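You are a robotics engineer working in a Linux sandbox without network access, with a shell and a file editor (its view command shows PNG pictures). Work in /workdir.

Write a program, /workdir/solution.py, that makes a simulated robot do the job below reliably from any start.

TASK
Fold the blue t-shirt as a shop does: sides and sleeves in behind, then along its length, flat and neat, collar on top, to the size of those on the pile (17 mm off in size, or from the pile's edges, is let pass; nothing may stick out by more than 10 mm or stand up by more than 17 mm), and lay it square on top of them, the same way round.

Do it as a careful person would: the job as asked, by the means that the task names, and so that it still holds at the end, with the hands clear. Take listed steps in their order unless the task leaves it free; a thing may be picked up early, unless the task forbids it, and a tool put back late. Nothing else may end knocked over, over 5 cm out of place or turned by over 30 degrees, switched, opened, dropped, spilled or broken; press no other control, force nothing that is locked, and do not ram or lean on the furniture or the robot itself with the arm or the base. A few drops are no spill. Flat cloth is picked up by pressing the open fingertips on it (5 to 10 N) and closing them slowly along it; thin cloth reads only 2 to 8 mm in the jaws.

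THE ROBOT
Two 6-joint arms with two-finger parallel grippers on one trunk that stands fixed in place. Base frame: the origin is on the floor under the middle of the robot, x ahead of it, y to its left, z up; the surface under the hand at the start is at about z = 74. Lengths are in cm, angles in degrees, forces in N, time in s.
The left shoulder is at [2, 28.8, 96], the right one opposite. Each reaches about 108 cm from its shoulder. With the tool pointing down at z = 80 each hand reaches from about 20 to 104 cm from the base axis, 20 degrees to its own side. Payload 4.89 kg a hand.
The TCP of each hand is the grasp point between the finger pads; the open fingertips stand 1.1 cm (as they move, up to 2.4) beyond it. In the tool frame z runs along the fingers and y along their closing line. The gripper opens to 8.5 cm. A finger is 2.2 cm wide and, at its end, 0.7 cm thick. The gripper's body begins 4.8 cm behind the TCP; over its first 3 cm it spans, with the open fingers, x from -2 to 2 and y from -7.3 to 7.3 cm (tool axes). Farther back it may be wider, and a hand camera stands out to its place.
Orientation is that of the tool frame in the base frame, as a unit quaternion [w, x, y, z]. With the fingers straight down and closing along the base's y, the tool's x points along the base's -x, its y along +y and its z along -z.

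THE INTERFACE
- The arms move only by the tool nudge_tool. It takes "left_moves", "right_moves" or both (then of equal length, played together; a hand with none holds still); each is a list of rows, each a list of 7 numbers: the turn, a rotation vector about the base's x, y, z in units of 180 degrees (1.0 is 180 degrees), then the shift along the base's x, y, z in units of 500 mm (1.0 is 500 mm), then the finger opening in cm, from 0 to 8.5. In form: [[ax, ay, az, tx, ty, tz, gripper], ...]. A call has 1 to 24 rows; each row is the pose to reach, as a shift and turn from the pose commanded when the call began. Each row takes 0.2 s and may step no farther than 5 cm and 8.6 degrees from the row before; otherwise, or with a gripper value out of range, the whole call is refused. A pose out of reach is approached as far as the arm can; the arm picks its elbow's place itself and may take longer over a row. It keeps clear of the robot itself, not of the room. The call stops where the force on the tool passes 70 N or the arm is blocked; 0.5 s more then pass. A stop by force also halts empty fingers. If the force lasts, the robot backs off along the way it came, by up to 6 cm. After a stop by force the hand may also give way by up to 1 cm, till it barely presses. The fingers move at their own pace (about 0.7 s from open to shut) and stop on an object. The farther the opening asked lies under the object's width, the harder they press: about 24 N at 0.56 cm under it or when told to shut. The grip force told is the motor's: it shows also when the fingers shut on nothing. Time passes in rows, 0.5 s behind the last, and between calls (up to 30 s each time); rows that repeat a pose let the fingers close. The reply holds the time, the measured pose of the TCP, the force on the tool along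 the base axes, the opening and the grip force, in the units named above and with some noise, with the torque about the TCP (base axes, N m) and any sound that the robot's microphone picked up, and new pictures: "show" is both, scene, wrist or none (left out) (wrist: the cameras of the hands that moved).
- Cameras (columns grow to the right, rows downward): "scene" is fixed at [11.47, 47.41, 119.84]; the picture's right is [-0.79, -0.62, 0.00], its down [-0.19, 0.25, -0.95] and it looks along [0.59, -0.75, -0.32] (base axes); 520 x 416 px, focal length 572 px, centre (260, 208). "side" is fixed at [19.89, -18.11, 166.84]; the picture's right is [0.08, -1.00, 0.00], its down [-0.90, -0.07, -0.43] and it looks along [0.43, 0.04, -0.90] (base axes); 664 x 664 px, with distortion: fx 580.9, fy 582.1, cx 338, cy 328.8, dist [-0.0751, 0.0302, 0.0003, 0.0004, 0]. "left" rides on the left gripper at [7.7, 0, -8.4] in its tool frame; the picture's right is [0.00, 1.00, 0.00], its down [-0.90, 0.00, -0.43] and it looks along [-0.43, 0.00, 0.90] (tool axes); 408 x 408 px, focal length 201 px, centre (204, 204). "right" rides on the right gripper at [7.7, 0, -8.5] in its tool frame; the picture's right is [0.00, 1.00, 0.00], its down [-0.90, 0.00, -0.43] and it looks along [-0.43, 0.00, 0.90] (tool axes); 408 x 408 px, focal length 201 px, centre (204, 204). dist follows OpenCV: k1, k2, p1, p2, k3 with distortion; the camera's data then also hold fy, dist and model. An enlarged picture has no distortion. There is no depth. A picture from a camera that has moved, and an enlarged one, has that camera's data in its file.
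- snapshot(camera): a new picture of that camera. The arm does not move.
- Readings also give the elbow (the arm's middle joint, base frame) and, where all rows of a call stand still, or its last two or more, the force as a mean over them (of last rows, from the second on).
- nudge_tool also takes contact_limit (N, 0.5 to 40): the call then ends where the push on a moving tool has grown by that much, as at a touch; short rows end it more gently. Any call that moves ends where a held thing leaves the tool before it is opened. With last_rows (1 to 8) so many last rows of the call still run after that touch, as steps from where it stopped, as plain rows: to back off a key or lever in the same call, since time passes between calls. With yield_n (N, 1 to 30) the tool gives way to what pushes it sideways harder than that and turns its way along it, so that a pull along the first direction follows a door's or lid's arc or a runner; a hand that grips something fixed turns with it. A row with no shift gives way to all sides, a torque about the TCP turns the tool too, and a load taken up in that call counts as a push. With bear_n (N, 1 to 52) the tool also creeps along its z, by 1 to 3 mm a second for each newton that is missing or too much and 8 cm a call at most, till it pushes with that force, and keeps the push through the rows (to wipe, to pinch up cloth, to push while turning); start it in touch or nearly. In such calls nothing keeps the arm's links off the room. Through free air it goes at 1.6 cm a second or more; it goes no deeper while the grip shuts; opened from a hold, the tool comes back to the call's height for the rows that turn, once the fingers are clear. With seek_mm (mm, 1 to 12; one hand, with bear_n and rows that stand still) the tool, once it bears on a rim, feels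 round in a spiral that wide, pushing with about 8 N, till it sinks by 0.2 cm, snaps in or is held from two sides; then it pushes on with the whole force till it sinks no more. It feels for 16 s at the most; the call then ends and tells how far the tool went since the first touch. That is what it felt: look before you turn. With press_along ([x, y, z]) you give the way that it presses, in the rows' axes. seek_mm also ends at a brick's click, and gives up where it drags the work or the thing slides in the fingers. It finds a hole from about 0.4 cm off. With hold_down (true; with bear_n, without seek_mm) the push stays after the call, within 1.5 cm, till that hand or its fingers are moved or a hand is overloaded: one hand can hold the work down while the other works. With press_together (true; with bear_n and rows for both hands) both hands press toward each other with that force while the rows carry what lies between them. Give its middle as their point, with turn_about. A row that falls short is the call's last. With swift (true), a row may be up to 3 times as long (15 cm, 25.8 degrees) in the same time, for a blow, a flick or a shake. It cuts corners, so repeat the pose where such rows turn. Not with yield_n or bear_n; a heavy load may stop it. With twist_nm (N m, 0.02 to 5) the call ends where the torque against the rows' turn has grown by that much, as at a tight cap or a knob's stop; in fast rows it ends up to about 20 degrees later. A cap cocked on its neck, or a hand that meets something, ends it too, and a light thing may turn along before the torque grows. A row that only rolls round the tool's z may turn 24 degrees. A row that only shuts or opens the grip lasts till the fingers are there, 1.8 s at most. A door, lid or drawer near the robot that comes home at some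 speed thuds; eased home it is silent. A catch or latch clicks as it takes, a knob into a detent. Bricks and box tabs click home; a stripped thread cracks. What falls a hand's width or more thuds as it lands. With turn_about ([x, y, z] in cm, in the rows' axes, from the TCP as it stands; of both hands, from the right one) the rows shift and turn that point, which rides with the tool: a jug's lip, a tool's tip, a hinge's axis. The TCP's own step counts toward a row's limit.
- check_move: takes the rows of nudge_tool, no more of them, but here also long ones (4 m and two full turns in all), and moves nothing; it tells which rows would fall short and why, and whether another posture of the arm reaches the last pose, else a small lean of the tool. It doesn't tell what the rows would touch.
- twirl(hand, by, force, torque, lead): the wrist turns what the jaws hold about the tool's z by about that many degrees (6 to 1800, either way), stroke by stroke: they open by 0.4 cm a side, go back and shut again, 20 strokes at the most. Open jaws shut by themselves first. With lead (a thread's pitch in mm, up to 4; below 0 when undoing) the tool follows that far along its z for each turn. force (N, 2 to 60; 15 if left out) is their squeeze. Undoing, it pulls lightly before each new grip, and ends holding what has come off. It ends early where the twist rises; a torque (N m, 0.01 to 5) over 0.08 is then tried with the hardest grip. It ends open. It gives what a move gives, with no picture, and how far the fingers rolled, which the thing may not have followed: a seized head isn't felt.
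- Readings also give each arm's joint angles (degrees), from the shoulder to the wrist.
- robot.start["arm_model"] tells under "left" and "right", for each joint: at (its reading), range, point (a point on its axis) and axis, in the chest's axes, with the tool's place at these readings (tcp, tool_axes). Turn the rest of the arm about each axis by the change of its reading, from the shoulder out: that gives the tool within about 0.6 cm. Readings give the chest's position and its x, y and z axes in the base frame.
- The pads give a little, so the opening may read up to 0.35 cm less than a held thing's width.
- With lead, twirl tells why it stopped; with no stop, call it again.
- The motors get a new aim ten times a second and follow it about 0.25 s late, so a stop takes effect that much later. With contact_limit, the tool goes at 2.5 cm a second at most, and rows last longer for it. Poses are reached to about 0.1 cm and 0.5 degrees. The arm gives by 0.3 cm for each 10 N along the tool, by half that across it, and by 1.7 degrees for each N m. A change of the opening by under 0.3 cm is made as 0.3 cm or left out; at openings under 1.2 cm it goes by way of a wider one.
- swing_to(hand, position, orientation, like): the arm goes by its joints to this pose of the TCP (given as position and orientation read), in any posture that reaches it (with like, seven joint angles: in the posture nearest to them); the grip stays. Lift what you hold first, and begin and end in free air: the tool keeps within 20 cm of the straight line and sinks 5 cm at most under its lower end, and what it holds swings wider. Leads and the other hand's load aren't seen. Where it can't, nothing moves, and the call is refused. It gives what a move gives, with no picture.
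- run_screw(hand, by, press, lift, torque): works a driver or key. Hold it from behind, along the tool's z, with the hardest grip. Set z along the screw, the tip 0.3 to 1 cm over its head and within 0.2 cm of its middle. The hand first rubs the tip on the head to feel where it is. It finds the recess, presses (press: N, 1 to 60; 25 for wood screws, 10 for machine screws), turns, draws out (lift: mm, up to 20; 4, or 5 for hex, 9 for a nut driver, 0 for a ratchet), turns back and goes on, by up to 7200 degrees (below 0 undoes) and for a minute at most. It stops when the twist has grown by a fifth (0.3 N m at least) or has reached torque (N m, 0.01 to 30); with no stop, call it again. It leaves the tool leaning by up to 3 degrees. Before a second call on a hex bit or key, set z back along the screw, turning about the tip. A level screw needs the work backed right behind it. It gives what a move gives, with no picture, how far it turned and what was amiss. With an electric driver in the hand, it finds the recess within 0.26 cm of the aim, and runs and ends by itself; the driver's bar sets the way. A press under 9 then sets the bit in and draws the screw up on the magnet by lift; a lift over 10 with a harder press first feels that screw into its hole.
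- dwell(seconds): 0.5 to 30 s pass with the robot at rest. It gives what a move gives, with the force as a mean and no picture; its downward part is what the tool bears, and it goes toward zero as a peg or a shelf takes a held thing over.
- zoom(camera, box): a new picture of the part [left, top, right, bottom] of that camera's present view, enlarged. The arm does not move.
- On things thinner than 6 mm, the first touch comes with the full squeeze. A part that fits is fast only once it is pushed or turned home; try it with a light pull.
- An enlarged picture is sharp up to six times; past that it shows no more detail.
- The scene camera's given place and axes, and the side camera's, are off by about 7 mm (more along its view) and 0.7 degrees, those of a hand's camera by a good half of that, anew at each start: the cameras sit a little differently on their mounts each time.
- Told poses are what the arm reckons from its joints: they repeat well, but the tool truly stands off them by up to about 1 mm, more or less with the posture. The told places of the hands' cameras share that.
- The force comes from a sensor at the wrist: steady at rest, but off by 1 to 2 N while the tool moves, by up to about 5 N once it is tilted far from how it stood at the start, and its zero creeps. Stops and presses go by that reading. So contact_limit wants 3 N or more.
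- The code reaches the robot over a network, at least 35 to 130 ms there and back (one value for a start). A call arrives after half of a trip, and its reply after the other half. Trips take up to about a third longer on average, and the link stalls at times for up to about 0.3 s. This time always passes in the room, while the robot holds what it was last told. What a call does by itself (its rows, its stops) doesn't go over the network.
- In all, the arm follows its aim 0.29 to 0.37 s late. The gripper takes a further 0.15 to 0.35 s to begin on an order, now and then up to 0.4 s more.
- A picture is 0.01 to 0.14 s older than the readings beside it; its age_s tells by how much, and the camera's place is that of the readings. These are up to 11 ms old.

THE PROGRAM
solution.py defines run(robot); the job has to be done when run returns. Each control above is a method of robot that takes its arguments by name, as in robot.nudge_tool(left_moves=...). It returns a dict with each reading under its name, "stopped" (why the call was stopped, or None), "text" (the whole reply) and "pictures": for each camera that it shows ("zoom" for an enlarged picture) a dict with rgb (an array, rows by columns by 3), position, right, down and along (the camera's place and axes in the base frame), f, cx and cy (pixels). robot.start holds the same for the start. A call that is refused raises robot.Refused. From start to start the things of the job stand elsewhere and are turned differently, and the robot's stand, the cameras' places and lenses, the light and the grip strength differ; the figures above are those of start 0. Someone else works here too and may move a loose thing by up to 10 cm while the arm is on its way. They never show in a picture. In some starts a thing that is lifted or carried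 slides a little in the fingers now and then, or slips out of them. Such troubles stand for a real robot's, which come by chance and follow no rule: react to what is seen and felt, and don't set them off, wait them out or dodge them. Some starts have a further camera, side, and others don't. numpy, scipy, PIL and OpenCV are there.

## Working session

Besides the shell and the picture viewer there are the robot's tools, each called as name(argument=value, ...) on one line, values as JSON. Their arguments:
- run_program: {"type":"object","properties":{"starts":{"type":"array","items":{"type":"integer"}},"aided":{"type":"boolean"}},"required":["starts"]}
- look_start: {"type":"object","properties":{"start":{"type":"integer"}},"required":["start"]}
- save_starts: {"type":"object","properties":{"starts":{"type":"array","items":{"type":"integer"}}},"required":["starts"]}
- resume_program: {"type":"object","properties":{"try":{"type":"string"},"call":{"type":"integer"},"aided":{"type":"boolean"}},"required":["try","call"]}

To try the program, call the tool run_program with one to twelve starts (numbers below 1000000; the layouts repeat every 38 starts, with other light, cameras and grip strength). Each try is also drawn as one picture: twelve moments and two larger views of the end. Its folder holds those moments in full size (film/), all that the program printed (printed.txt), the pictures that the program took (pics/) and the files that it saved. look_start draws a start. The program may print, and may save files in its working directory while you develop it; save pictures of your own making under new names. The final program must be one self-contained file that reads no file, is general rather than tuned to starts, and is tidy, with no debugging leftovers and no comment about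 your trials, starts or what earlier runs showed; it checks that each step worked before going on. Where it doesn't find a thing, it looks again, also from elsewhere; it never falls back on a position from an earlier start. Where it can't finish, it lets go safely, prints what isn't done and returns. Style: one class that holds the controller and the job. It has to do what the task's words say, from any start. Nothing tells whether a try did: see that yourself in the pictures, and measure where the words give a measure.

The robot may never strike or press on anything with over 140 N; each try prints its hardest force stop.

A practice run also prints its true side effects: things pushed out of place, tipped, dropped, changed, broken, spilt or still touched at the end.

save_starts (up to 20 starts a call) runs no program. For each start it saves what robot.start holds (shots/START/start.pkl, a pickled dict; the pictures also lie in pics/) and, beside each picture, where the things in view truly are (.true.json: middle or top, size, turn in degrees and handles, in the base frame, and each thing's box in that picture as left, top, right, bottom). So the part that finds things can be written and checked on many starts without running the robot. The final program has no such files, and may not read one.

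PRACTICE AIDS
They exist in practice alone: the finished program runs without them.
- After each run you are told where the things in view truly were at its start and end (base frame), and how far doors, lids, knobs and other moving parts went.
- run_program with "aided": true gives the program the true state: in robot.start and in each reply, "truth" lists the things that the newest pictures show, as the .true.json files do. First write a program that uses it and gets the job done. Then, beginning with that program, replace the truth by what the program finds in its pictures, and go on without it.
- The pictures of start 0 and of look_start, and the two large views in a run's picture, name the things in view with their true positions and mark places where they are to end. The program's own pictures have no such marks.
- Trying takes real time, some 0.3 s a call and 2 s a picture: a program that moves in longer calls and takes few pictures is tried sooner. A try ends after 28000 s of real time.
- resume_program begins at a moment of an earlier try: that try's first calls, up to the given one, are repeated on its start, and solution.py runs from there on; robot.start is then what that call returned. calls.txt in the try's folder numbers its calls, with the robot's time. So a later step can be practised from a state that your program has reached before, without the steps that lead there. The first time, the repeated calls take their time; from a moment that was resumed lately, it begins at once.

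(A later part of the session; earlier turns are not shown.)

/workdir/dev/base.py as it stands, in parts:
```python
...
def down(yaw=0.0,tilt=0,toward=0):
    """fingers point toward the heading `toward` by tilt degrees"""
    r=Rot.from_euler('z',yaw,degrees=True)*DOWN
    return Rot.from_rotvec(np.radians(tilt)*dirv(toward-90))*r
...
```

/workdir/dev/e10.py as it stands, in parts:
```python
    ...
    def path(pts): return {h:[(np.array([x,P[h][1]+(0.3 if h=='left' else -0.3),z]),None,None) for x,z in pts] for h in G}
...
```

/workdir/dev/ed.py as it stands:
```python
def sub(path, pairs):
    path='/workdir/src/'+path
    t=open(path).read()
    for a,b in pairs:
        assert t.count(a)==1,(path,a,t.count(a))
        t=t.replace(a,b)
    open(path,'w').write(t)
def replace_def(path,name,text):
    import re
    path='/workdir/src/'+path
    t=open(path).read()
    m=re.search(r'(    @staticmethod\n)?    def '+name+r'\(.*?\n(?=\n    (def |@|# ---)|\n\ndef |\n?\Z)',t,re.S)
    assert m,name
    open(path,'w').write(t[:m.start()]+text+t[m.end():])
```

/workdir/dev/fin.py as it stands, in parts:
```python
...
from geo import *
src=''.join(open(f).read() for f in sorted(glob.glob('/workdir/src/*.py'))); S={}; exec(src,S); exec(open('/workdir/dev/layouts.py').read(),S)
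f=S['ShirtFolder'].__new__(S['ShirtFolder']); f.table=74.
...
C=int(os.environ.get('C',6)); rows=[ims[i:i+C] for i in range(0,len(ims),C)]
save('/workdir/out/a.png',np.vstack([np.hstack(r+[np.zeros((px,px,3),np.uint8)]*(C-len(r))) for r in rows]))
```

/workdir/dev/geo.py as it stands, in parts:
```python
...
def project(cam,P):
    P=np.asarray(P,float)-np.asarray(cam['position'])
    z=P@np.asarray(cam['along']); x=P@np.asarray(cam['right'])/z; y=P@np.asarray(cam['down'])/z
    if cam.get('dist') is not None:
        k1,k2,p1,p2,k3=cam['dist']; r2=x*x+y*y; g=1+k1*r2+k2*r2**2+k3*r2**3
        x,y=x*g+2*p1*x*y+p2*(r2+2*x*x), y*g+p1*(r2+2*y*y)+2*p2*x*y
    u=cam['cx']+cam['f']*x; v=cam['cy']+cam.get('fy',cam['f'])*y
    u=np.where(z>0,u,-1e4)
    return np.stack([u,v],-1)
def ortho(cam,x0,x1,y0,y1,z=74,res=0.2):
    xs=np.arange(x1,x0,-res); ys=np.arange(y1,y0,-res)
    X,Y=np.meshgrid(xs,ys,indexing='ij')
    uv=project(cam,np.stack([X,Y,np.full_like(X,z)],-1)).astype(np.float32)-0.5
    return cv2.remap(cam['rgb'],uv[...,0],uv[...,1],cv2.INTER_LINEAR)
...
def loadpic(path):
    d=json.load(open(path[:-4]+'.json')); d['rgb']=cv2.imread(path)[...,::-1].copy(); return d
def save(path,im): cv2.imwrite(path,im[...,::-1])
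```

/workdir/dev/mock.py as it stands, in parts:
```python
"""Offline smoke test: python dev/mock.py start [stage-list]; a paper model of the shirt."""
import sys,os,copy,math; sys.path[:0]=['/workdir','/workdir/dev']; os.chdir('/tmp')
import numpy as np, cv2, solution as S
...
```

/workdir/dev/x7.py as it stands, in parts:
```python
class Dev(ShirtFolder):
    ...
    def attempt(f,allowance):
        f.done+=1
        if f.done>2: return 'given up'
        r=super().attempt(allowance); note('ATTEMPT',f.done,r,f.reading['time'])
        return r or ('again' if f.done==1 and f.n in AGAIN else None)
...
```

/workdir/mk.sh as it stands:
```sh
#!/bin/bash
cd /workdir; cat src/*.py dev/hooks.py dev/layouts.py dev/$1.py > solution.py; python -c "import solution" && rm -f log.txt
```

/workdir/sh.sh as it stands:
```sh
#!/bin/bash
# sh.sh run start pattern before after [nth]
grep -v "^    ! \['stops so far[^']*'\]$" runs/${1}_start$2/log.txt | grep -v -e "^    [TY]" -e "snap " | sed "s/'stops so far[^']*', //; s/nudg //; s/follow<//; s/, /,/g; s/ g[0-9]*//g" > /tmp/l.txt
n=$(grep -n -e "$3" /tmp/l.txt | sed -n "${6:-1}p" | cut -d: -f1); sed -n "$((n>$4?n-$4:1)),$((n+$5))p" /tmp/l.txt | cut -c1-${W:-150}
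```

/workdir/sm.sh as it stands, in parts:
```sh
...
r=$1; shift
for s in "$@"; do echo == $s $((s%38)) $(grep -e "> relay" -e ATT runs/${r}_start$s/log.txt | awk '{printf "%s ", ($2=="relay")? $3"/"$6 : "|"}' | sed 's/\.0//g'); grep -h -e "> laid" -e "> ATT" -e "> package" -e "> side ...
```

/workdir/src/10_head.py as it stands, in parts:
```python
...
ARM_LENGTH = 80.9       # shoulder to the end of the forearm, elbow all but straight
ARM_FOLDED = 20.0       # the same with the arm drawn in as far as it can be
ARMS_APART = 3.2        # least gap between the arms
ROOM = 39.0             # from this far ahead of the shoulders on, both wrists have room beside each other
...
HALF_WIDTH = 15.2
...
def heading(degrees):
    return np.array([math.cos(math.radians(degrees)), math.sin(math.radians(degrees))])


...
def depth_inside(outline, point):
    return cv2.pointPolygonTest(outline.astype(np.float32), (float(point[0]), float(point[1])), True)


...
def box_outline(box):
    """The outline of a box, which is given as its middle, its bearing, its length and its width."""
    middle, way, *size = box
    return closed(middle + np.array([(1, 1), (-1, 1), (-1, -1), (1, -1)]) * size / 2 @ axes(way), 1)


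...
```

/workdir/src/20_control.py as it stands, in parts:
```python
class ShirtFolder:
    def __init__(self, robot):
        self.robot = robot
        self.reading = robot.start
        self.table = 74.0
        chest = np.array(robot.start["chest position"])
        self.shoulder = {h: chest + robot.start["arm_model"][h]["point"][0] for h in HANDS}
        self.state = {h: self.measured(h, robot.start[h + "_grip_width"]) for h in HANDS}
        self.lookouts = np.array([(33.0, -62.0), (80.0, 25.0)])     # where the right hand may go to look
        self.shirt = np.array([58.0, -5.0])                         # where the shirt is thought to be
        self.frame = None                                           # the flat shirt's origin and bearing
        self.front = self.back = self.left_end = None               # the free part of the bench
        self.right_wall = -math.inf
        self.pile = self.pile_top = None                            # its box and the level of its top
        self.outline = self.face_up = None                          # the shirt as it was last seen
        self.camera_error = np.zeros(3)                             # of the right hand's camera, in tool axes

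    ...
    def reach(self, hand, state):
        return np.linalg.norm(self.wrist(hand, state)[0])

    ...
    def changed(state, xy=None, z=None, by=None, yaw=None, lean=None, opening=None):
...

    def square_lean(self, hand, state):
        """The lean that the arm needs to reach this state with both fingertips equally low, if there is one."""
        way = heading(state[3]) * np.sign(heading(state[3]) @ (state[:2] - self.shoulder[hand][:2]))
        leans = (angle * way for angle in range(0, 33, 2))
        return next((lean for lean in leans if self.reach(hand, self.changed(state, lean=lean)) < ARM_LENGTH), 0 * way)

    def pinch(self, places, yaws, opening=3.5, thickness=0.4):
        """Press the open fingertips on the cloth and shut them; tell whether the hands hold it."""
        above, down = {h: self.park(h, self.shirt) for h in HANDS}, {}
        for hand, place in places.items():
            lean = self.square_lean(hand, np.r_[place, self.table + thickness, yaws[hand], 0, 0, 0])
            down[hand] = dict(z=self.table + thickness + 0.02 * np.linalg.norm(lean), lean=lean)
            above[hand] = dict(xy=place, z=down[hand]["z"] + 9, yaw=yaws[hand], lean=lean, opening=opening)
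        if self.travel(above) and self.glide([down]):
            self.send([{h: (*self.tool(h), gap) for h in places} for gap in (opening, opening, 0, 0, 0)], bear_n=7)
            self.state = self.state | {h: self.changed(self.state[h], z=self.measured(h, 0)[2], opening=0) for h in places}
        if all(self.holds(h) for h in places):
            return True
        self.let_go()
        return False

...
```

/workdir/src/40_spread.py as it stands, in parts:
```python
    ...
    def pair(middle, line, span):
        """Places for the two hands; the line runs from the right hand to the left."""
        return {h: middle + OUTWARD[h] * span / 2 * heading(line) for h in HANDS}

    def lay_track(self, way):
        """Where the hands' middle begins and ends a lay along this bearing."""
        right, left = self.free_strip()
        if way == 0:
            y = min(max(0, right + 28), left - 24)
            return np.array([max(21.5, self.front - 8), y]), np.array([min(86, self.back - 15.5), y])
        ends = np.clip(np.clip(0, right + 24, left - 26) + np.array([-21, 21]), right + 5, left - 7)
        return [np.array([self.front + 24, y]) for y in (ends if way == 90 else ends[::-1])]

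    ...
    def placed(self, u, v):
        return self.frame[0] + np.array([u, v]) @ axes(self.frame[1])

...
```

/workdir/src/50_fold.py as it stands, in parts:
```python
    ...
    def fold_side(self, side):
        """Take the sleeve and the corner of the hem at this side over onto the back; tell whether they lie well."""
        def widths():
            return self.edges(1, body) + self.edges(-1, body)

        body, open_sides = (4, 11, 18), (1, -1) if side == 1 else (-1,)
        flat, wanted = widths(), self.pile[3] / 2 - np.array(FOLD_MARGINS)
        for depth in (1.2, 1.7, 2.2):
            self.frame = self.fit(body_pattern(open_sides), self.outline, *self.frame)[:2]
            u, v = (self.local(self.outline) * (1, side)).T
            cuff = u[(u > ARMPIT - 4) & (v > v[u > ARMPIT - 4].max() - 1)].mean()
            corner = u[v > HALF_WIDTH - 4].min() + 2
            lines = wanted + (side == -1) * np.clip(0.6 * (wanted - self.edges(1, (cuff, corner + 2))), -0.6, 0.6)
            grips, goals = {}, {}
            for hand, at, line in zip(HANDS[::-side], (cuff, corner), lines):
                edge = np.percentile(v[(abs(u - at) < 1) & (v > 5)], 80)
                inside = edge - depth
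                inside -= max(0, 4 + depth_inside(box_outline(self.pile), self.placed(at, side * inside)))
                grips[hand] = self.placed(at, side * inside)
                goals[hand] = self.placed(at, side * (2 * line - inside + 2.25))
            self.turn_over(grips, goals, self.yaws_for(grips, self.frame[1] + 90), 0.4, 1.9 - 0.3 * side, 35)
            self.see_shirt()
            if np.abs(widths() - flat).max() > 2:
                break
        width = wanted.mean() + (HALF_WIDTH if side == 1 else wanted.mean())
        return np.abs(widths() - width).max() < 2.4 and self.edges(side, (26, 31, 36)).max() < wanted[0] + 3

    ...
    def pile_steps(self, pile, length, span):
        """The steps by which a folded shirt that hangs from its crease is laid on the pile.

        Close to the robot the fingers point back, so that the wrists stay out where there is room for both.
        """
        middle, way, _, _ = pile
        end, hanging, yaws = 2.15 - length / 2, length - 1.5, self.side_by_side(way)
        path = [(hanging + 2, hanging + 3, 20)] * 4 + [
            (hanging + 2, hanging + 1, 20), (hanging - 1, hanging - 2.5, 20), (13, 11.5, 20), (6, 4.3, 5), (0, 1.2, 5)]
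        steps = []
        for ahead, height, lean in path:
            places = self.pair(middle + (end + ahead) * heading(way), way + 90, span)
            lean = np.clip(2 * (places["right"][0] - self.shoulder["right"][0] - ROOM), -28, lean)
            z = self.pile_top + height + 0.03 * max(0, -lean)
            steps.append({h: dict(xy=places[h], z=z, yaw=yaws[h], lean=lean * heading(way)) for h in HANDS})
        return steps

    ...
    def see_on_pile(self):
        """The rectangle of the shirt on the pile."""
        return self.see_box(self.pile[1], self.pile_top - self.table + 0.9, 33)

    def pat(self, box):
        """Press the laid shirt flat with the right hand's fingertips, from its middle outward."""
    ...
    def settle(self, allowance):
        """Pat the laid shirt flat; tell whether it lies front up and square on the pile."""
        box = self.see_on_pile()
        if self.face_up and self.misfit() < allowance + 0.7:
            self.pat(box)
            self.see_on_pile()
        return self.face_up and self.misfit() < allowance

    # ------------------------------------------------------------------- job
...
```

View /workdir/start0/pics/000_side.png

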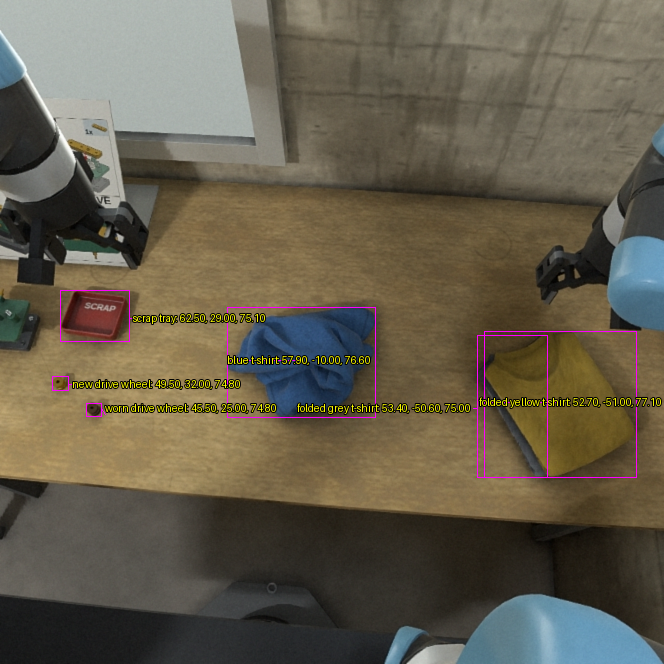

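```bash
cd /workdir && ls runs/027_start208/pics | tr '\n' ' ' | sed 's/_right.png//g'; python - <<'E'
import sys,glob,os; sys.path[:0]=['/workdir','/workdir/dev']
import numpy as np, cv2
from geo import *
ims=[]
for p in sorted(glob.glob('runs/027_start208/pics/*right.png')):
    P=loadpic(p)
    if P['position'][1]<-15: continue
    im=ortho(P,42,92,-5,45,74.5,0.25)[:200,:200].copy()
    cv2.putText(im,os.path.basename(p)[:3],(3,195),0,0.5,(255,0,0),1,cv2.LINE_AA); ims.append(im)
C=7; rows=[ims[i:i+C] for i in range(0,len(ims),C)]
save('/workdir/out/a.png',np.vstack([np.hstack(r+[np.zeros((200,200,3),np.uint8)]*(C-len(r))) for r in rows]))
E
```

```text
000_left.json 000_left.png 000_right.json 000 000_scene.json 000_scene.png 000_side.json 000_side.png 003_right.json 003 006_right.json 006 008_right.json 008 015_right.json 015 018_right.json 018 020_right.json 020 023_right.json 023 025_right.json 025 028_right.json 028 043_right.json 043 059_right.json 059 075_right.json 075 086_right.json 086 095_right.json 095 098_right.json 098 100_right.json 100 113_right.json 113 120_right.json 120 122_right.json 122 134_right.json 134 148_right.json 148 161_right.json 161 175_right.json 175 188_right.json 188 198_right.json 198 206_right.json 206 215_right.json 215 223_right.json 223 226_right.json 226 228_right.json 228 239_right.json 239 246_right.json 246 
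```

View /workdir/out/a.png

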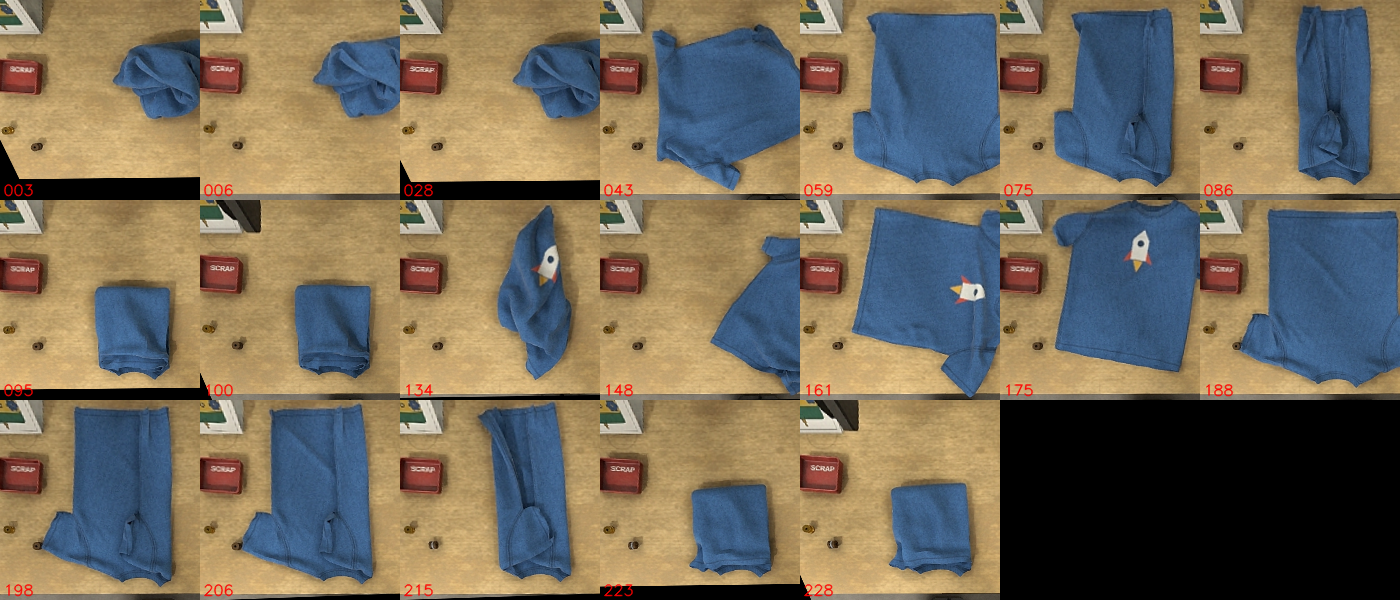

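```bash
cd /workdir && cat > dev/t27.py <<'E'
import sys,re,glob,os; os.chdir('/workdir')
import numpy as np
S={}; exec(open('dev/layouts.py').read(),S)
rows=[]
for d in sorted(glob.glob('runs/02[6-9]_*')+glob.glob('runs/03*')):
    if not os.path.exists(d+'/log.txt'): continue
    s=int(d.split('start')[1]); L=S['LAY'][s%38]; T=open(d+'/log.txt').read()
    for part in T.split('> package')[1:]:
        pk=part.split('\n')[0].replace('[','').replace(']','').replace(',','').split()
        part=part.split('ATTEMPT')[0]
        laid=re.findall(r'> laid (\S+) u (\S+) (\S+) v (\S+) (\S+) (\S+)',part)
        if not laid: continue
        a=np.array(laid[0],float); b=np.array(laid[min(1,len(laid)-1)],float)
        way=np.radians(L['yaw']+90); x=L['pile'][0]-8.8*np.cos(way)+7*np.sin(way)
        lean=np.clip(2*(x-2-39),-28,5)
        rows.append((lean,s%38,s,L['yaw']+90,float(pk[-2]),float(pk[-1]),(a[2]-a[1])/2,(b[2]-b[1])/2,b[1]+b[2],(b[4]-b[3])/2,b[3]+b[4],b[5]))
print('lean lay start way pkL pkW | du0 du dL dv dW rot')
for r in sorted(rows): print('%4.0f %2d %3d %4.0f %.1f %.1f | %5.2f %5.2f %5.2f %5.2f %5.2f %4.1f'%r)
E
python dev/t27.py
python - <<'E'
import numpy as np
S={}; exec(open('/workdir/dev/layouts.py').read(),S)
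for n,L in S['LAY'].items():
    w=np.radians(L['yaw']+90); r=L['pile'][1]+abs(11.45*np.sin(w))+9.45*np.cos(w); l=24+L['off'][1]
    print(f"{n}:{l-r:.0f}",end=' ')
E
```

```text
lean lay start way pkL pkW | du0 du dL dv dW rot
 -22  6 196   -4 22.3 17.5 | -0.48 -0.48  1.05 -0.05  0.49  0.5
 -19 15 205   21 21.1 16.4 | -0.61 -1.15  0.53  0.81 -1.24  3.5
 -19 15 205   21 21.4 16.9 | -1.73 -1.84  0.11  0.29 -0.83  2.5
 -14  8 198  -26 21.0 16.7 | -0.64 -0.48 -0.31 -0.42  0.05 -3.5
 -11 17 169  -14 22.3 17.8 | -0.17 -0.42  0.25 -0.23  0.53  4.5
 -11 17 207  -14 21.5 17.2 | -0.18 -0.34  0.78 -0.32  0.54 -1.5
 -11 17 207  -14 21.6 16.9 |  0.43  0.26  1.00 -0.38  0.61  0.5
  -7 19 171    9 21.3 17.8 |  0.17  0.48  0.74  0.03  0.12  0.0
  -7 19 171    9 21.7 17.3 |  0.07  0.08  0.71  0.78 -0.71  1.5
  -7 19 209    9 22.0 16.4 |  0.15 -0.11  0.96 -0.72 -0.43 -5.5
  -7 32 184    1 21.8 17.6 |  0.48  0.31  1.30 -0.07 -0.03 -3.5
  -7 32 184    1 21.9 17.6 |  0.24  0.39  0.84 -0.07 -0.09 -2.5
   0 14 204  -21 22.1 16.8 | -0.49 -0.56  0.31  0.09  1.22 -3.5
   5  0 152   28 21.9 18.3 | -0.14  0.08  0.87  0.20  0.19  1.0
   5  0 152   28 22.2 17.8 |  0.11  0.14  1.23 -0.51  0.97 -4.5
   5  2 154    2 22.0 18.0 | -0.02 -0.14  1.12  0.12 -0.18  1.0
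   5  2 192    2 21.1 17.5 | -0.57 -0.76 -1.23 -0.53  0.34 -1.5
   5  2 192    2 21.8 16.8 |  0.18 -0.05 -0.25 -0.10 -0.17  0.5
   5  3 155   15 21.6 16.6 |  0.17  0.22  1.19  0.74 -0.95  1.0
   5  3 155   15 21.6 16.8 |  0.04  0.15  0.31  0.52  0.40  1.5
   5  9 161   17 22.2 18.2 | -0.32 -0.47  0.47 -0.04  0.86  0.5
   5  9 199   17 21.6 16.0 |  0.29  0.22  0.39  0.22  0.37 -4.0
   5 18 170  -29 22.3 18.0 |  0.29  0.43  0.77  0.08  0.84 -0.5
   5 18 208  -29 22.3 19.6 |  0.44  0.30  0.81  0.10  1.72  2.5
   5 18 208  -29 22.4 18.2 |  0.44  0.30  0.22 -0.43  1.05 -3.5
   5 23 213  -22 21.5 16.4 | -0.14  0.04 -0.68 -0.21 -0.40  0.0
   5 27 179   32 21.1 17.5 |  0.23  0.33  0.00  0.03  0.75 -0.5
   5 27 179   32 21.7 17.5 | -0.22 -0.22  0.85 -0.15  0.90  2.5
   5 28 218  -21 22.3 18.1 | -0.51 -0.53 -0.05 -0.11  0.34  4.0
   5 30 182  -31 20.6 17.7 | -0.17 -0.34 -0.64 -0.44  1.24  1.0
   5 37 189   16 21.7 18.6 |  0.26  0.26 -0.29 -0.86  2.80  0.5
0:61 1:60 2:70 3:55 4:54 5:54 6:56 7:55 8:56 9:56 10:52 11:63 12:57 13:63 14:62 15:59 16:61 17:68 18:49 19:53 20:61 21:57 22:61 23:62 24:56 25:59 26:58 27:63 28:60 29:61 30:61 31:62 32:58 33:52 34:55 35:58 36:64 37:66 
```

```bash
cd /workdir && W=190 ./sh.sh 027 213 "held thing" 6 6; echo; W=190 ./sh.sh 027 218 "held thing" 4 4; grep -c "held thing" runs/027_start21[38]/log.txt
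```

```text
[119]lide t=299 |r [62.7,-35.6,85.8] F1 w3.05
[120] travel t=302 |l [50.0,5.0,108.4] F1 w2.95 |r [72.9,-31.9,109.4] F1 w8.52
  > laid -0.83 u -0.38 -0.3 v 0.01 -0.41 0.0 True
[122] travel t=304 |r [54.7,-27.6,87.0] F1 w8.52
[123]lide t=308 |r [65.4,-29.9,76.4] F7 w8.69
[124]lide t=309 |r [62.7,-29.4,76.7] F1 w8.52
    ! ['stopped in row 3 (right hand): the held thing left the tool; the commanded pose is now the measured one']
[125] travel t=312 |r [80.0,-32.8,109.4] F1 w8.52
  > laid -0.35 u 0.51 -0.95 v -0.13 -0.19 0.5 True
[127] travel t=316 |r [80.7,-17.8,87.0] F1 w8.52
[128]lide t=319 |r [79.2,-24.7,76.3] F4 w8.52
[129]lide t=321 |r [79.8,-21.8,86.9] F1 w8.52
[130] travel t=324 |r [78.5,-35.8,109.5] F1 w8.52

  > laid -0.75 u 0.5 -0.55 v 0.28 0.06 4.0 True
[98] travel t=237 |r [51.7,-29.8,87.1] F3 w8.51
[99]lide t=241 |r [64.1,-33.1,76.6] F11 w8.7
[100]lide t=242 |r [61.4,-32.4,77.7] F2 w8.51
    ! ['stopped in row 3 (right hand): the held thing left the tool; the commanded pose is now the measured one']
[101] travel t=245 |r [78.8,-36.7,109.5] F1 w8.51
  > laid 0.61 u 1.91 -1.79 v 0.09 0.3 2.5 True
[103] travel t=247 |r [58.2,-32.4,87.0] F3 w8.51
[104]lide t=250 |r [64.0,-33.6,76.3] F2 w8.51
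runs/027_start213/log.txt:1
runs/027_start218/log.txt:1
```

```bash
cd /workdir && cat dev/ed.py && cp -r src out/src_027 && python - <<'E'
import sys; sys.path.insert(0,'/workdir/dev')
from ed import *
replace_def('src/20_control.py','square_lean','''    def square_pose(self, hand, state):
        """The least change of yaw and lean with which the arm reaches this state, both fingertips equally low."""
        outward = state[:2] - self.shoulder[hand][:2]
        for turn, angle in sorted(itertools.product(range(-45, 46, 15), range(0, 37, 2)), key=np.linalg.norm):
            way = heading(state[3] + turn)
            pose = dict(yaw=state[3] + turn, lean=angle * way * np.sign(way @ outward))
            if self.reach(hand, self.changed(state, **pose)) < ARM_LENGTH:
                return pose
        return dict(yaw=state[3], lean=np.zeros(2))
''')
sub('src/20_control.py',[('''            lean = self.square_lean(hand, np.r_[place, self.table + thickness, yaws[hand], 0, 0, 0])
            down[hand] = dict(z=self.table + thickness + 0.02 * np.linalg.norm(lean), lean=lean)
            above[hand] = dict(xy=place, z=down[hand]["z"] + 9, yaw=yaws[hand], lean=lean, opening=opening)
''','''            pose = self.square_pose(hand, np.r_[place, self.table + thickness, yaws[hand], 0, 0, 0])
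            down[hand] = dict(pose, z=self.table + thickness + 0.02 * np.linalg.norm(pose["lean"]))
            above[hand] = dict(pose, xy=place, z=down[hand]["z"] + 9, opening=opening)
''')])
sub('src/40_spread.py',[('''            y = min(max(0, right + 28), left - 24)
            return np.array([max(21.5, self.front - 8), y]), np.array([min(86, self.back - 15.5), y])
''','''            y = min(max(0, right + 28), left - 25.5)
            across = self.shoulder["left"][1] + abs(y) + HALF_WIDTH
            end = min(86, self.back - 15.5, max(self.front + 40, math.sqrt(EASY_REACH ** 2 - across ** 2)))
            return np.array([max(21.5, self.front - 8), y]), np.array([end, y])
''')])
sub('src/10_head.py',[('''ARMS_APART = 3.2 ''','''EASY_REACH = 97.0       # how far over the bench the fingers reach with a slight lean
ARMS_APART = 3.2 '''),
('''        self.camera_error = np.zeros(3) ''','''        self.aim = np.zeros(2)                                      # what is added to the place of a lay on the pile
        self.camera_error = np.zeros(3) ''')])
sub('src/50_fold.py',[('''                inside -= max(0, 4 + depth_inside(box_outline(self.pile), self.placed(at, side * inside)))
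''','''                place = self.placed(at, side * inside)
                inside -= max(0, 4 + depth_inside(box_outline(self.pile), place), 4.5 + place[1] - self.left_end)
'''),
('''            places = self.pair(middle + (end + ahead) * heading(way), way + 90, span)
            lean = np.clip(2 * (places["right"][0] - self.shoulder["right"][0] - ROOM), -28, lean)
''','''            centre = middle + self.aim + (end + ahead) * heading(way)
            room = self.pair(centre, way + 90, span)["right"][0] - self.shoulder["right"][0] - ROOM
            lean = np.clip(2 * room, -28, lean)
            places = self.pair(centre + 0.075 * max(0, -8 - lean) * heading(way), way + 90, span)
'''),
('''            self.pat(box)
            self.see_on_pile()
''','''            self.pat(box)
            box = self.see_on_pile()
        self.aim -= 0.5 * np.clip(box[0] - self.pile[0], -1.5, 1.5)
''')])
E
cat dev/t24.py; cat dev/mock.py | head -80
```

```text
def sub(path, pairs):
    path='/workdir/src/'+path
    t=open(path).read()
    for a,b in pairs:
        assert t.count(a)==1,(path,a,t.count(a))
        t=t.replace(a,b)
    open(path,'w').write(t)
def replace_def(path,name,text):
    import re
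    path='/workdir/src/'+path
    t=open(path).read()
    m=re.search(r'(    @staticmethod\n)?    def '+name+r'\(.*?\n(?=\n    (def |@|# ---)|\n\ndef |\n?\Z)',t,re.S)
    assert m,name
    open(path,'w').write(t[:m.start()]+text+t[m.end():])
import sys,os,time; sys.path[:0]=['/workdir','/workdir/dev']; os.chdir('/tmp')
import numpy as np, solution as S
from solution import *
from geo import start
class Rb: start=start(0)
names=['upper','elbow','fore','w1','w2','hand','knuckle','cam']
S.ROOM=float(sys.argv[1])
for n in (list(map(int,sys.argv[2:])) or LAY):
    L=LAY[n]; f=S.Dev(Rb); ox,oy=L['off']; f.right_wall=oy-75; f.pile_top=78.2; f.pile=(np.array(L['pile']),L['yaw']+90,22.7,18.7)
    f.state={h:np.r_[45,5+7.3*S.OUTWARD[h],104,-90*S.OUTWARD[h],0,0,0] for h in S.HANDS}
    w=heading(f.pile[1])
    r=f.eased(f.route(f.pile_steps(21.7,14.3)+[both(opening=3),both(by=(0,0,4)),both(by=(*6*w,5))],3))
    best=(99,)
    for s in r[-16:]:
        (a,ra),(c,rc)=[f.limb(h,s[h]) for h in HANDS]; M=distance.cdist(a,c)-ra[:,None]-rc; n_=len(ra)//20
        G=M.reshape(20,n_,20,n_).min(axis=(0,2)); G[5:,5:]=99; k=G.argmin()
        best=min(best,(round(float(G.min()),1),names[k//n_],names[k%n_]))
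    e=r[-6]
    print(n,L['pile'],L['yaw']+90,'strain',max(f.strains(s).max() for s in r).round(1),best,'reach',round(min(f.reach('right',s['right']) for s in r)),e['left'][4:6].round(),e['right'][4:6].round())
"""Offline smoke test: python dev/mock.py start [stage-list]; a paper model of the shirt."""
import sys,os,copy,math; sys.path[:0]=['/workdir','/workdir/dev']; os.chdir('/tmp')
import numpy as np, cv2, solution as S
from scipy.spatial.transform import Rotation as R
from geo import start,truth,save
HALF=[(0,0),(0,15.2),(25.7,15.2),(23,19),(30,21.5),(37,15),(40.5,9.5),(43.5,4.5),(42.7,0)]
def full(h): h=np.array(h,float); return np.r_[h,(h*(1,-1))[::-1][1:-1]]
SH={'flat':full(HALF),'rough':full([(0,0),(0,12),(20,13),(36,8),(38,0)]),
    'strip':full([(0,0),(0,9),(40.5,9),(43.5,4.5),(42.7,0)]),'pack':full([(21,0),(21,9),(40.5,9),(43.5,4.5),(42.7,0)])}
class Mock:
    class Refused(Exception): pass
    def __init__(s,n,script):
        s.start=start(n); s.L=S.LAY[n%38]; s.start['truth']=list(truth(n).values()); s.script=list(script)
        s.rep={k:copy.deepcopy(v) for k,v in s.start.items() if k not in('pictures',)}
        s.rep.update(stopped=None,text='')
        s.poly=np.array(s.L['heap'])+np.array([(13,0),(5,8),(-7,8),(-13,0),(-6,-8),(7,-8)])@S.axes(125); s.face=False
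        s.held={}; s.track=[]; s.log=[]; s.level=74.3
    def pose(s,h):
        w,x,y,z=s.rep[h+'_orientation']; return np.array(s.rep[h+'_position'],float),R.from_quat([x,y,z,w])
    def nudge_tool(s,left_moves=None,right_moves=None,**o):
        ms={h:m for h,m in(('left',left_moves),('right',right_moves)) if m}
        assert len({len(m) for m in ms.values()})==1 and 1<=len(next(iter(ms.values())))<=24
        released=False; paths={}
        for h,m in ms.items():
            p,q=s.pose(h); lp,lq=p,q; paths[h]=[]
            for r in m:
                assert 0<=r[6]<=8.5 and all(type(v) is float for v in r),r
                np_,nq=p+50*np.array(r[3:6]),R.from_rotvec(np.pi*np.array(r[:3]))*q
                assert np.linalg.norm(np_-lp)<=5 and (nq*lq.inv()).magnitude()<=math.radians(8.6)
                lp,lq=np_,nq; paths[h].append((lp,lq))
            x,y,z,w=lq.as_quat(); s.rep[h+'_position']=lp.tolist(); s.rep[h+'_orientation']=[w,x,y,z]
            g=m[-1][6]; s.rep[h+'_grip_width']=max(g,0.3)
            if g==0 and h not in s.held: s.held[h]=lp
            if g>0 and h in s.held: released=True
        s.rep['right_contact_force']=[0,0,0]
        if 'bear_n' in o and len(ms)==1: s.rep['right_position'][2]=80.5; s.rep['right_contact_force']=[0,0,6]
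        s.log.append(paths)
        for p,q in paths.get('right',[]):
            tip=p+q.apply([0,0,1.1]); A=S.axes(s.L['yaw']+90); d=(tip[:2]-s.L['pile'])@A.T; pen=np.array([12,10])-abs(d)
            if tip[2]<75.5 and pen.min()>0:
                k=pen.argmin(); mv=-np.sign(d[k])*pen[k]*A[k]; s.L=dict(s.L,pile=s.L['pile']+mv)
                if s.level>77: s.poly=s.poly+mv
        if s.held and not released: s.track.append({h:s.pose(h)[0] for h in s.held})
        if released:
            if s.script and (len(s.held)==2 or s.script[0] is off): s.script.pop(0)(s)
            s.held={}; s.track=[]
        s.rep['time']+=0.2*len(m)+0.5
        return copy.deepcopy(s.rep)
    def snapshot(s,camera):
        p,q=s.pose(camera); P=dict(position=p+q.apply([7.7,0,-8.4]),right=q.apply([0,1,0]),down=q.apply([-.903,0,-.43]),along=q.apply([-.43,0,.903]),f=201,cx=204,cy=204)
        im=np.full((408,408,3),110,np.uint8); off=np.array(s.L['off'])
        def fill(poly,z,c):
            poly=S.along_line(np.r_[poly,poly[:1]],1); pts=np.c_[poly,np.full(len(poly),z)]
            pts=pts[(pts-P['position'])@P['along']>3]
            if len(pts)>2: cv2.fillPoly(im,[np.round(S.to_pixels(P,pts)*8).astype(np.int32)],c,shift=3)
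        fill(off+np.array([(33,-75),(95,-75),(95,80),(33,80)]),74,(170,130,85))
        fill(off+np.array([(57,24),(67,24),(67,34),(57,34)]),74,(150,30,30))
        A=S.axes(s.L['yaw']+90)
        fill(s.L['pile']+np.array([(11,9),(11,-9),(-11,-9),(-11,9)])@A,77.1,(170,135,45))
        fill(s.L['pile']+np.array([(7,3),(7,-3),(6.3,-3),(6.3,3)])@A,78,(140,110,36))
        fill(s.poly,s.level,(45,80,130))
        if s.face: fill(S.centroid(s.poly)+np.array([(2,2),(2,-2),(-2,-2),(-2,2)]),s.level,(220,220,220))
        P['position']=P['position']+q.apply([0.9,0.3,0]); P['rgb']=im; return dict(pictures={camera:P},text='',stopped=None)
    def dwell(s,seconds): return copy.deepcopy(s.rep)
def lay(kind,by,face):
    def go(s):
        a,b=[np.mean([p[:2] for p in t.values()],0) for t in (s.track[-2],s.track[-1])]
        way=round(S.bearing(b-a)/90)*90; s.face=face
        s.poly=b+(SH[kind]-((40,0) if by=='top' else (1,0)))@S.axes(way if by=='top' else way+180); s.frame=(b+S.heading(way),way+180)
    return go
def keep(kind):
    def go(s): s.poly=s.frame[0]+(SH[kind] if isinstance(kind,str) else kind)@S.axes(s.frame[1])
    return go
def onpile(s):
    s.poly=s.L['pile']+(SH['pack']-(32.25,0))@S.axes(s.L['yaw']+90); s.level=79.3; s.face=True
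def off(s):
    s.poly=s.pose('right')[0][:2]+(SH['rough']*(1,.5)-(38,0)); s.level=74.3; s.face=False
h=np.array(HALF,float); ONE=np.r_[h,[(43.5,-4.5),(40.5,-9),(0,-9)]]
SCRIPT=[lay('rough','top',False),lay('flat','hem',False),keep(ONE*(1,-1)),keep('strip'),keep('pack'),onpile]
SCRIPT=SCRIPT+[off]+SCRIPTTraceback (most recent call last):
  File "<stdin>", line 3, in <module>
  File "/workdir/dev/ed.py", line 11, in replace_def
    t=open(path).read()
      ~~~~^^^^^^
FileNotFoundError: [Errno 2] No such file or directory: '/workdir/src/src/20_control.py'
```

```bash
cd /workdir && python - <<'E'
import sys; sys.path.insert(0,'/workdir/dev')
from ed import *
replace_def('20_control.py','square_lean','''    def square_pose(self, hand, state):
        """The least change of yaw and lean with which the arm reaches this state, both fingertips equally low."""
        outward = state[:2] - self.shoulder[hand][:2]
        for turn, angle in sorted(itertools.product(range(-45, 46, 15), range(0, 37, 2)), key=np.linalg.norm):
            way = heading(state[3] + turn)
            pose = dict(yaw=state[3] + turn, lean=angle * way * np.sign(way @ outward))
            if self.reach(hand, self.changed(state, **pose)) < ARM_LENGTH:
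                return pose
        return dict(yaw=state[3], lean=np.zeros(2))
''')
sub('20_control.py',[('''            lean = self.square_lean(hand, np.r_[place, self.table + thickness, yaws[hand], 0, 0, 0])
            down[hand] = dict(z=self.table + thickness + 0.02 * np.linalg.norm(lean), lean=lean)
            above[hand] = dict(xy=place, z=down[hand]["z"] + 9, yaw=yaws[hand], lean=lean, opening=opening)
''','''            pose = self.square_pose(hand, np.r_[place, self.table + thickness, yaws[hand], 0, 0, 0])
            down[hand] = dict(pose, z=self.table + thickness + 0.02 * np.linalg.norm(pose["lean"]))
            above[hand] = dict(pose, xy=place, z=down[hand]["z"] + 9, opening=opening)
''')])
sub('40_spread.py',[('''            y = min(max(0, right + 28), left - 24)
            return np.array([max(21.5, self.front - 8), y]), np.array([min(86, self.back - 15.5), y])
''','''            y = min(max(0, right + 28), left - 25.5)
            across = self.shoulder["left"][1] + abs(y) + HALF_WIDTH
            end = min(86, self.back - 15.5, max(self.front + 40, math.sqrt(EASY_REACH ** 2 - across ** 2)))
            return np.array([max(21.5, self.front - 8), y]), np.array([end, y])
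''')])
sub('10_head.py',[('''ARMS_APART = 3.2 ''','''EASY_REACH = 97.0       # how far over the bench the fingers reach with a slight lean
ARMS_APART = 3.2 '''),
('''        self.camera_error = np.zeros(3) ''','''        self.aim = np.zeros(2)                                      # correction to the place of a lay on the pile
        self.camera_error = np.zeros(3) ''')])
sub('50_fold.py',[('''                inside -= max(0, 4 + depth_inside(box_outline(self.pile), self.placed(at, side * inside)))
''','''                place = self.placed(at, side * inside)
                inside -= max(0, 4 + depth_inside(box_outline(self.pile), place), 4.5 + place[1] - self.left_end)
'''),
('''            places = self.pair(middle + (end + ahead) * heading(way), way + 90, span)
            lean = np.clip(2 * (places["right"][0] - self.shoulder["right"][0] - ROOM), -28, lean)
''','''            centre = middle + self.aim + (end + ahead) * heading(way)
            room = self.pair(centre, way + 90, span)["right"][0] - self.shoulder["right"][0] - ROOM
            lean = np.clip(2 * room, -28, lean)
            places = self.pair(centre + 0.075 * max(0, -8 - lean) * heading(way), way + 90, span)
'''),
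('''            self.pat(box)
            self.see_on_pile()
''','''            self.pat(box)
            self.aim -= 0.5 * (self.see_on_pile()[0] - self.pile[0])
''')])
E
./mk.sh x7 && python dev/mock.py 21 23 18 15 2>&1 | tail -20; sed -n 80,140p dev/mock.py
```

```text
EXC NameError("name 'EASY_REACH' is not defined")
21 time 61 left 12
EXC NameError("name 'EASY_REACH' is not defined")
23 time 61 left 12
EXC NameError("name 'EASY_REACH' is not defined")
18 time 62 left 12
EXC NameError("name 'EASY_REACH' is not defined")
15 time 61 left 12
SCRIPT=SCRIPT+[off]+SCRIPT
if __name__=='__main__':
    for n in map(int,sys.argv[1:]):
        m=Mock(n,SCRIPT); S.run(m); print(n,'time',round(m.rep['time']),'left',len(m.script))Traceback (most recent call last):
  File "<stdin>", line 27, in <module>
  File "/workdir/dev/ed.py", line 5, in sub
    assert t.count(a)==1,(path,a,t.count(a))
           ^^^^^^^^^^^^^
AssertionError: ('/workdir/src/10_head.py', '        self.camera_error = np.zeros(3) ', 0)
```

```bash
cd /workdir && grep -n "camera_error = np" src/*.py; python - <<'E'
import sys; sys.path.insert(0,'/workdir/dev')
from ed import *
sub('10_head.py',[('''ARMS_APART = 3.2 ''','''EASY_REACH = 97.0       # how far over the bench the fingers reach with a slight lean
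ARMS_APART = 3.2 ''')])
import glob
f=[g for g in glob.glob('/workdir/src/*.py') if 'camera_error = np.zeros' in open(g).read()][0].split('/')[-1]
sub(f,[('''        self.camera_error = np.zeros(3) ''','''        self.aim = np.zeros(2)                                      # correction to the place of a lay on the pile
        self.camera_error = np.zeros(3) ''')])
sub('50_fold.py',[('''                inside -= max(0, 4 + depth_inside(box_outline(self.pile), self.placed(at, side * inside)))
''','''                place = self.placed(at, side * inside)
                inside -= max(0, 4 + depth_inside(box_outline(self.pile), place), 4.5 + place[1] - self.left_end)
'''),
('''            places = self.pair(middle + (end + ahead) * heading(way), way + 90, span)
            lean = np.clip(2 * (places["right"][0] - self.shoulder["right"][0] - ROOM), -28, lean)
''','''            centre = middle + self.aim + (end + ahead) * heading(way)
            room = self.pair(centre, way + 90, span)["right"][0] - self.shoulder["right"][0] - ROOM
            lean = np.clip(2 * room, -28, lean)
            places = self.pair(centre + 0.075 * max(0, -8 - lean) * heading(way), way + 90, span)
'''),
('''            self.pat(box)
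            self.see_on_pile()
''','''            self.pat(box)
            self.aim -= 0.5 * (self.see_on_pile()[0] - self.pile[0])
''')])
E
./mk.sh x7 && python dev/mock.py 21 23 18 15 2>&1 | tail -20
```

```text
src/20_control.py:16:        self.camera_error = np.zeros(3)                             # of the right hand's camera, in tool axes
The shirt lies folded on the pile.
21 time 219 left 7
The shirt lies folded on the pile.
23 time 194 left 7
Not done: given up.
18 time 590 left 0
The shirt lies folded on the pile.
15 time 171 left 7
```

```bash
cd /workdir && grep -e ">" /tmp/log.txt | awk '/layout 18/{p=1} /layout 15/{p=0} p' | cut -c1-150 | head -30; grep -e ">" -e "pinch" /tmp/log.txt | awk '/layout 21/{p=1} /layout 23/{p=0} p' | cut -c1-150
```

```text
  > layout 18.0
  > pile [-0.22, -0.35] 0.0 22.29 18.17 78.65 [0.9, 0.66, -0.67] 0.6
  > relay 38.0 180.0 20.6 90.0
  > relay 42.0 88.29 20.36 0.0
  > open 1.19 [83.41, 8.35] -179.92 1302.05
  > relay 40.0 -0.08 27.0 0.0
  > relay 42.0 -150.87 24.35 -90.0
  > relay 38.0 180.0 27.86 -90.0
  > relay 38.0 180.0 21.66 90.0
  > relay 38.0 180.0 30.91 -90.0
  > relay 42.0 -88.69 20.35 0.0
  > open 1.19 [83.41, 8.35] -179.92 1302.05
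  > side True [8.96, 8.96, 8.96, 8.82, 8.83] [23.96, 24.0, 23.87, 29.21, 25.11]
  > side True [9.33, 9.31, 9.23, 9.13, 8.98] [17.75, 17.79, 17.82, 17.8, 17.69]
  > package True [51.0, 8.32] 180.0 21.91 17.7
  > laid -0.96 u -0.15 -0.34 v -0.28 -0.23 0.0 True
  > laid -1.01 u -0.11 -0.2 v -0.29 -0.18 0.0 True
  > slide True [68.91, -29.07] [68.91, -29.07] -29.0
  > ATTEMPT 1.0 None 339.1
  > ATTEMPT 2.0 the shirt could not be spread flat 589.8
  > layout 21.0
  > pile [-0.55, -0.04] 0.0 22.82 18.56 78.65 [0.44, 0.34, 0.14] 0.56
[24] nudg pinch<relay t=34 |l [58.5, -26.8, 76.9] F0 w0.3 g0 |r [70.2, -44.2, 76.9] F0 w0.3 g0
  > relay 38.0 180.0 21.0 -90.0
[35] nudg pinch<relay t=57 |l [50.2, -8.7, 76.8] F0 w0.3 g0 |r [70.8, -8.7, 76.8] F0 w0.3 g0
  > relay 42.0 -90.43 20.41 0.0
  > open 0.59 [77.72, -26.28] 179.82 1343.83
[46] nudg pinch<turn_over t=82 |l [74.5, -38.8, 76.0] F0 w0.3 g0 |r [48.5, -46.3, 76.9] F0 w0.3 g0
  > side True [9.03, 9.06, 9.02, 9.12, 9.13] [24.31, 24.27, 24.19, 29.86, 25.47]
[55] nudg pinch<turn_over t=100 |l [48.5, -6.2, 76.9] F0 w0.3 g0 |r [75.8, -12.2, 76.9] F0 w0.3 g0
  > side True [9.16, 8.95, 9.0, 9.01, 8.99] [18.04, 17.99, 17.92, 18.09, 18.07]
[63] nudg pinch<turn_over t=114 |l [76.3, -18.9, 77.2] F0 w0.3 g0 |r [76.3, -33.3, 77.0] F0 w0.3 g0
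  > package True [45.47, -26.24] 180.0 22.2 18.01
  > slide True [49.48, -50.62] [48.95, -50.44] -24.0
[85] nudg pinch<lay_on_pile t=156 |l [54.7, -19.3, 77.6] F0 w0.3 g0 |r [54.7, -33.2, 77.6] F0 w0.3 g0
  > laid -1.08 u -0.07 -0.13 v -0.2 -0.22 0.0 True
  > laid -0.98 u -0.1 -0.13 v -0.27 -0.26 0.0 True
  > laid 0.05 u 0.94 -1.35 v -0.29 -0.25 0.0 True
  > laid -0.73 u -0.2 -0.22 v -0.57 0.06 -0.5 True
  > slide True [57.59, -71.74] [56.64, -71.0] -24.5
  > ATTEMPT 1.0 None 218.8
```

```bash
cd /workdir && sed -i 's/^AGAIN=.*/AGAIN=()/; s/if f.done>2/if f.done>3/' dev/x7.py && ./mk.sh x7
```

```text
(no output)
```

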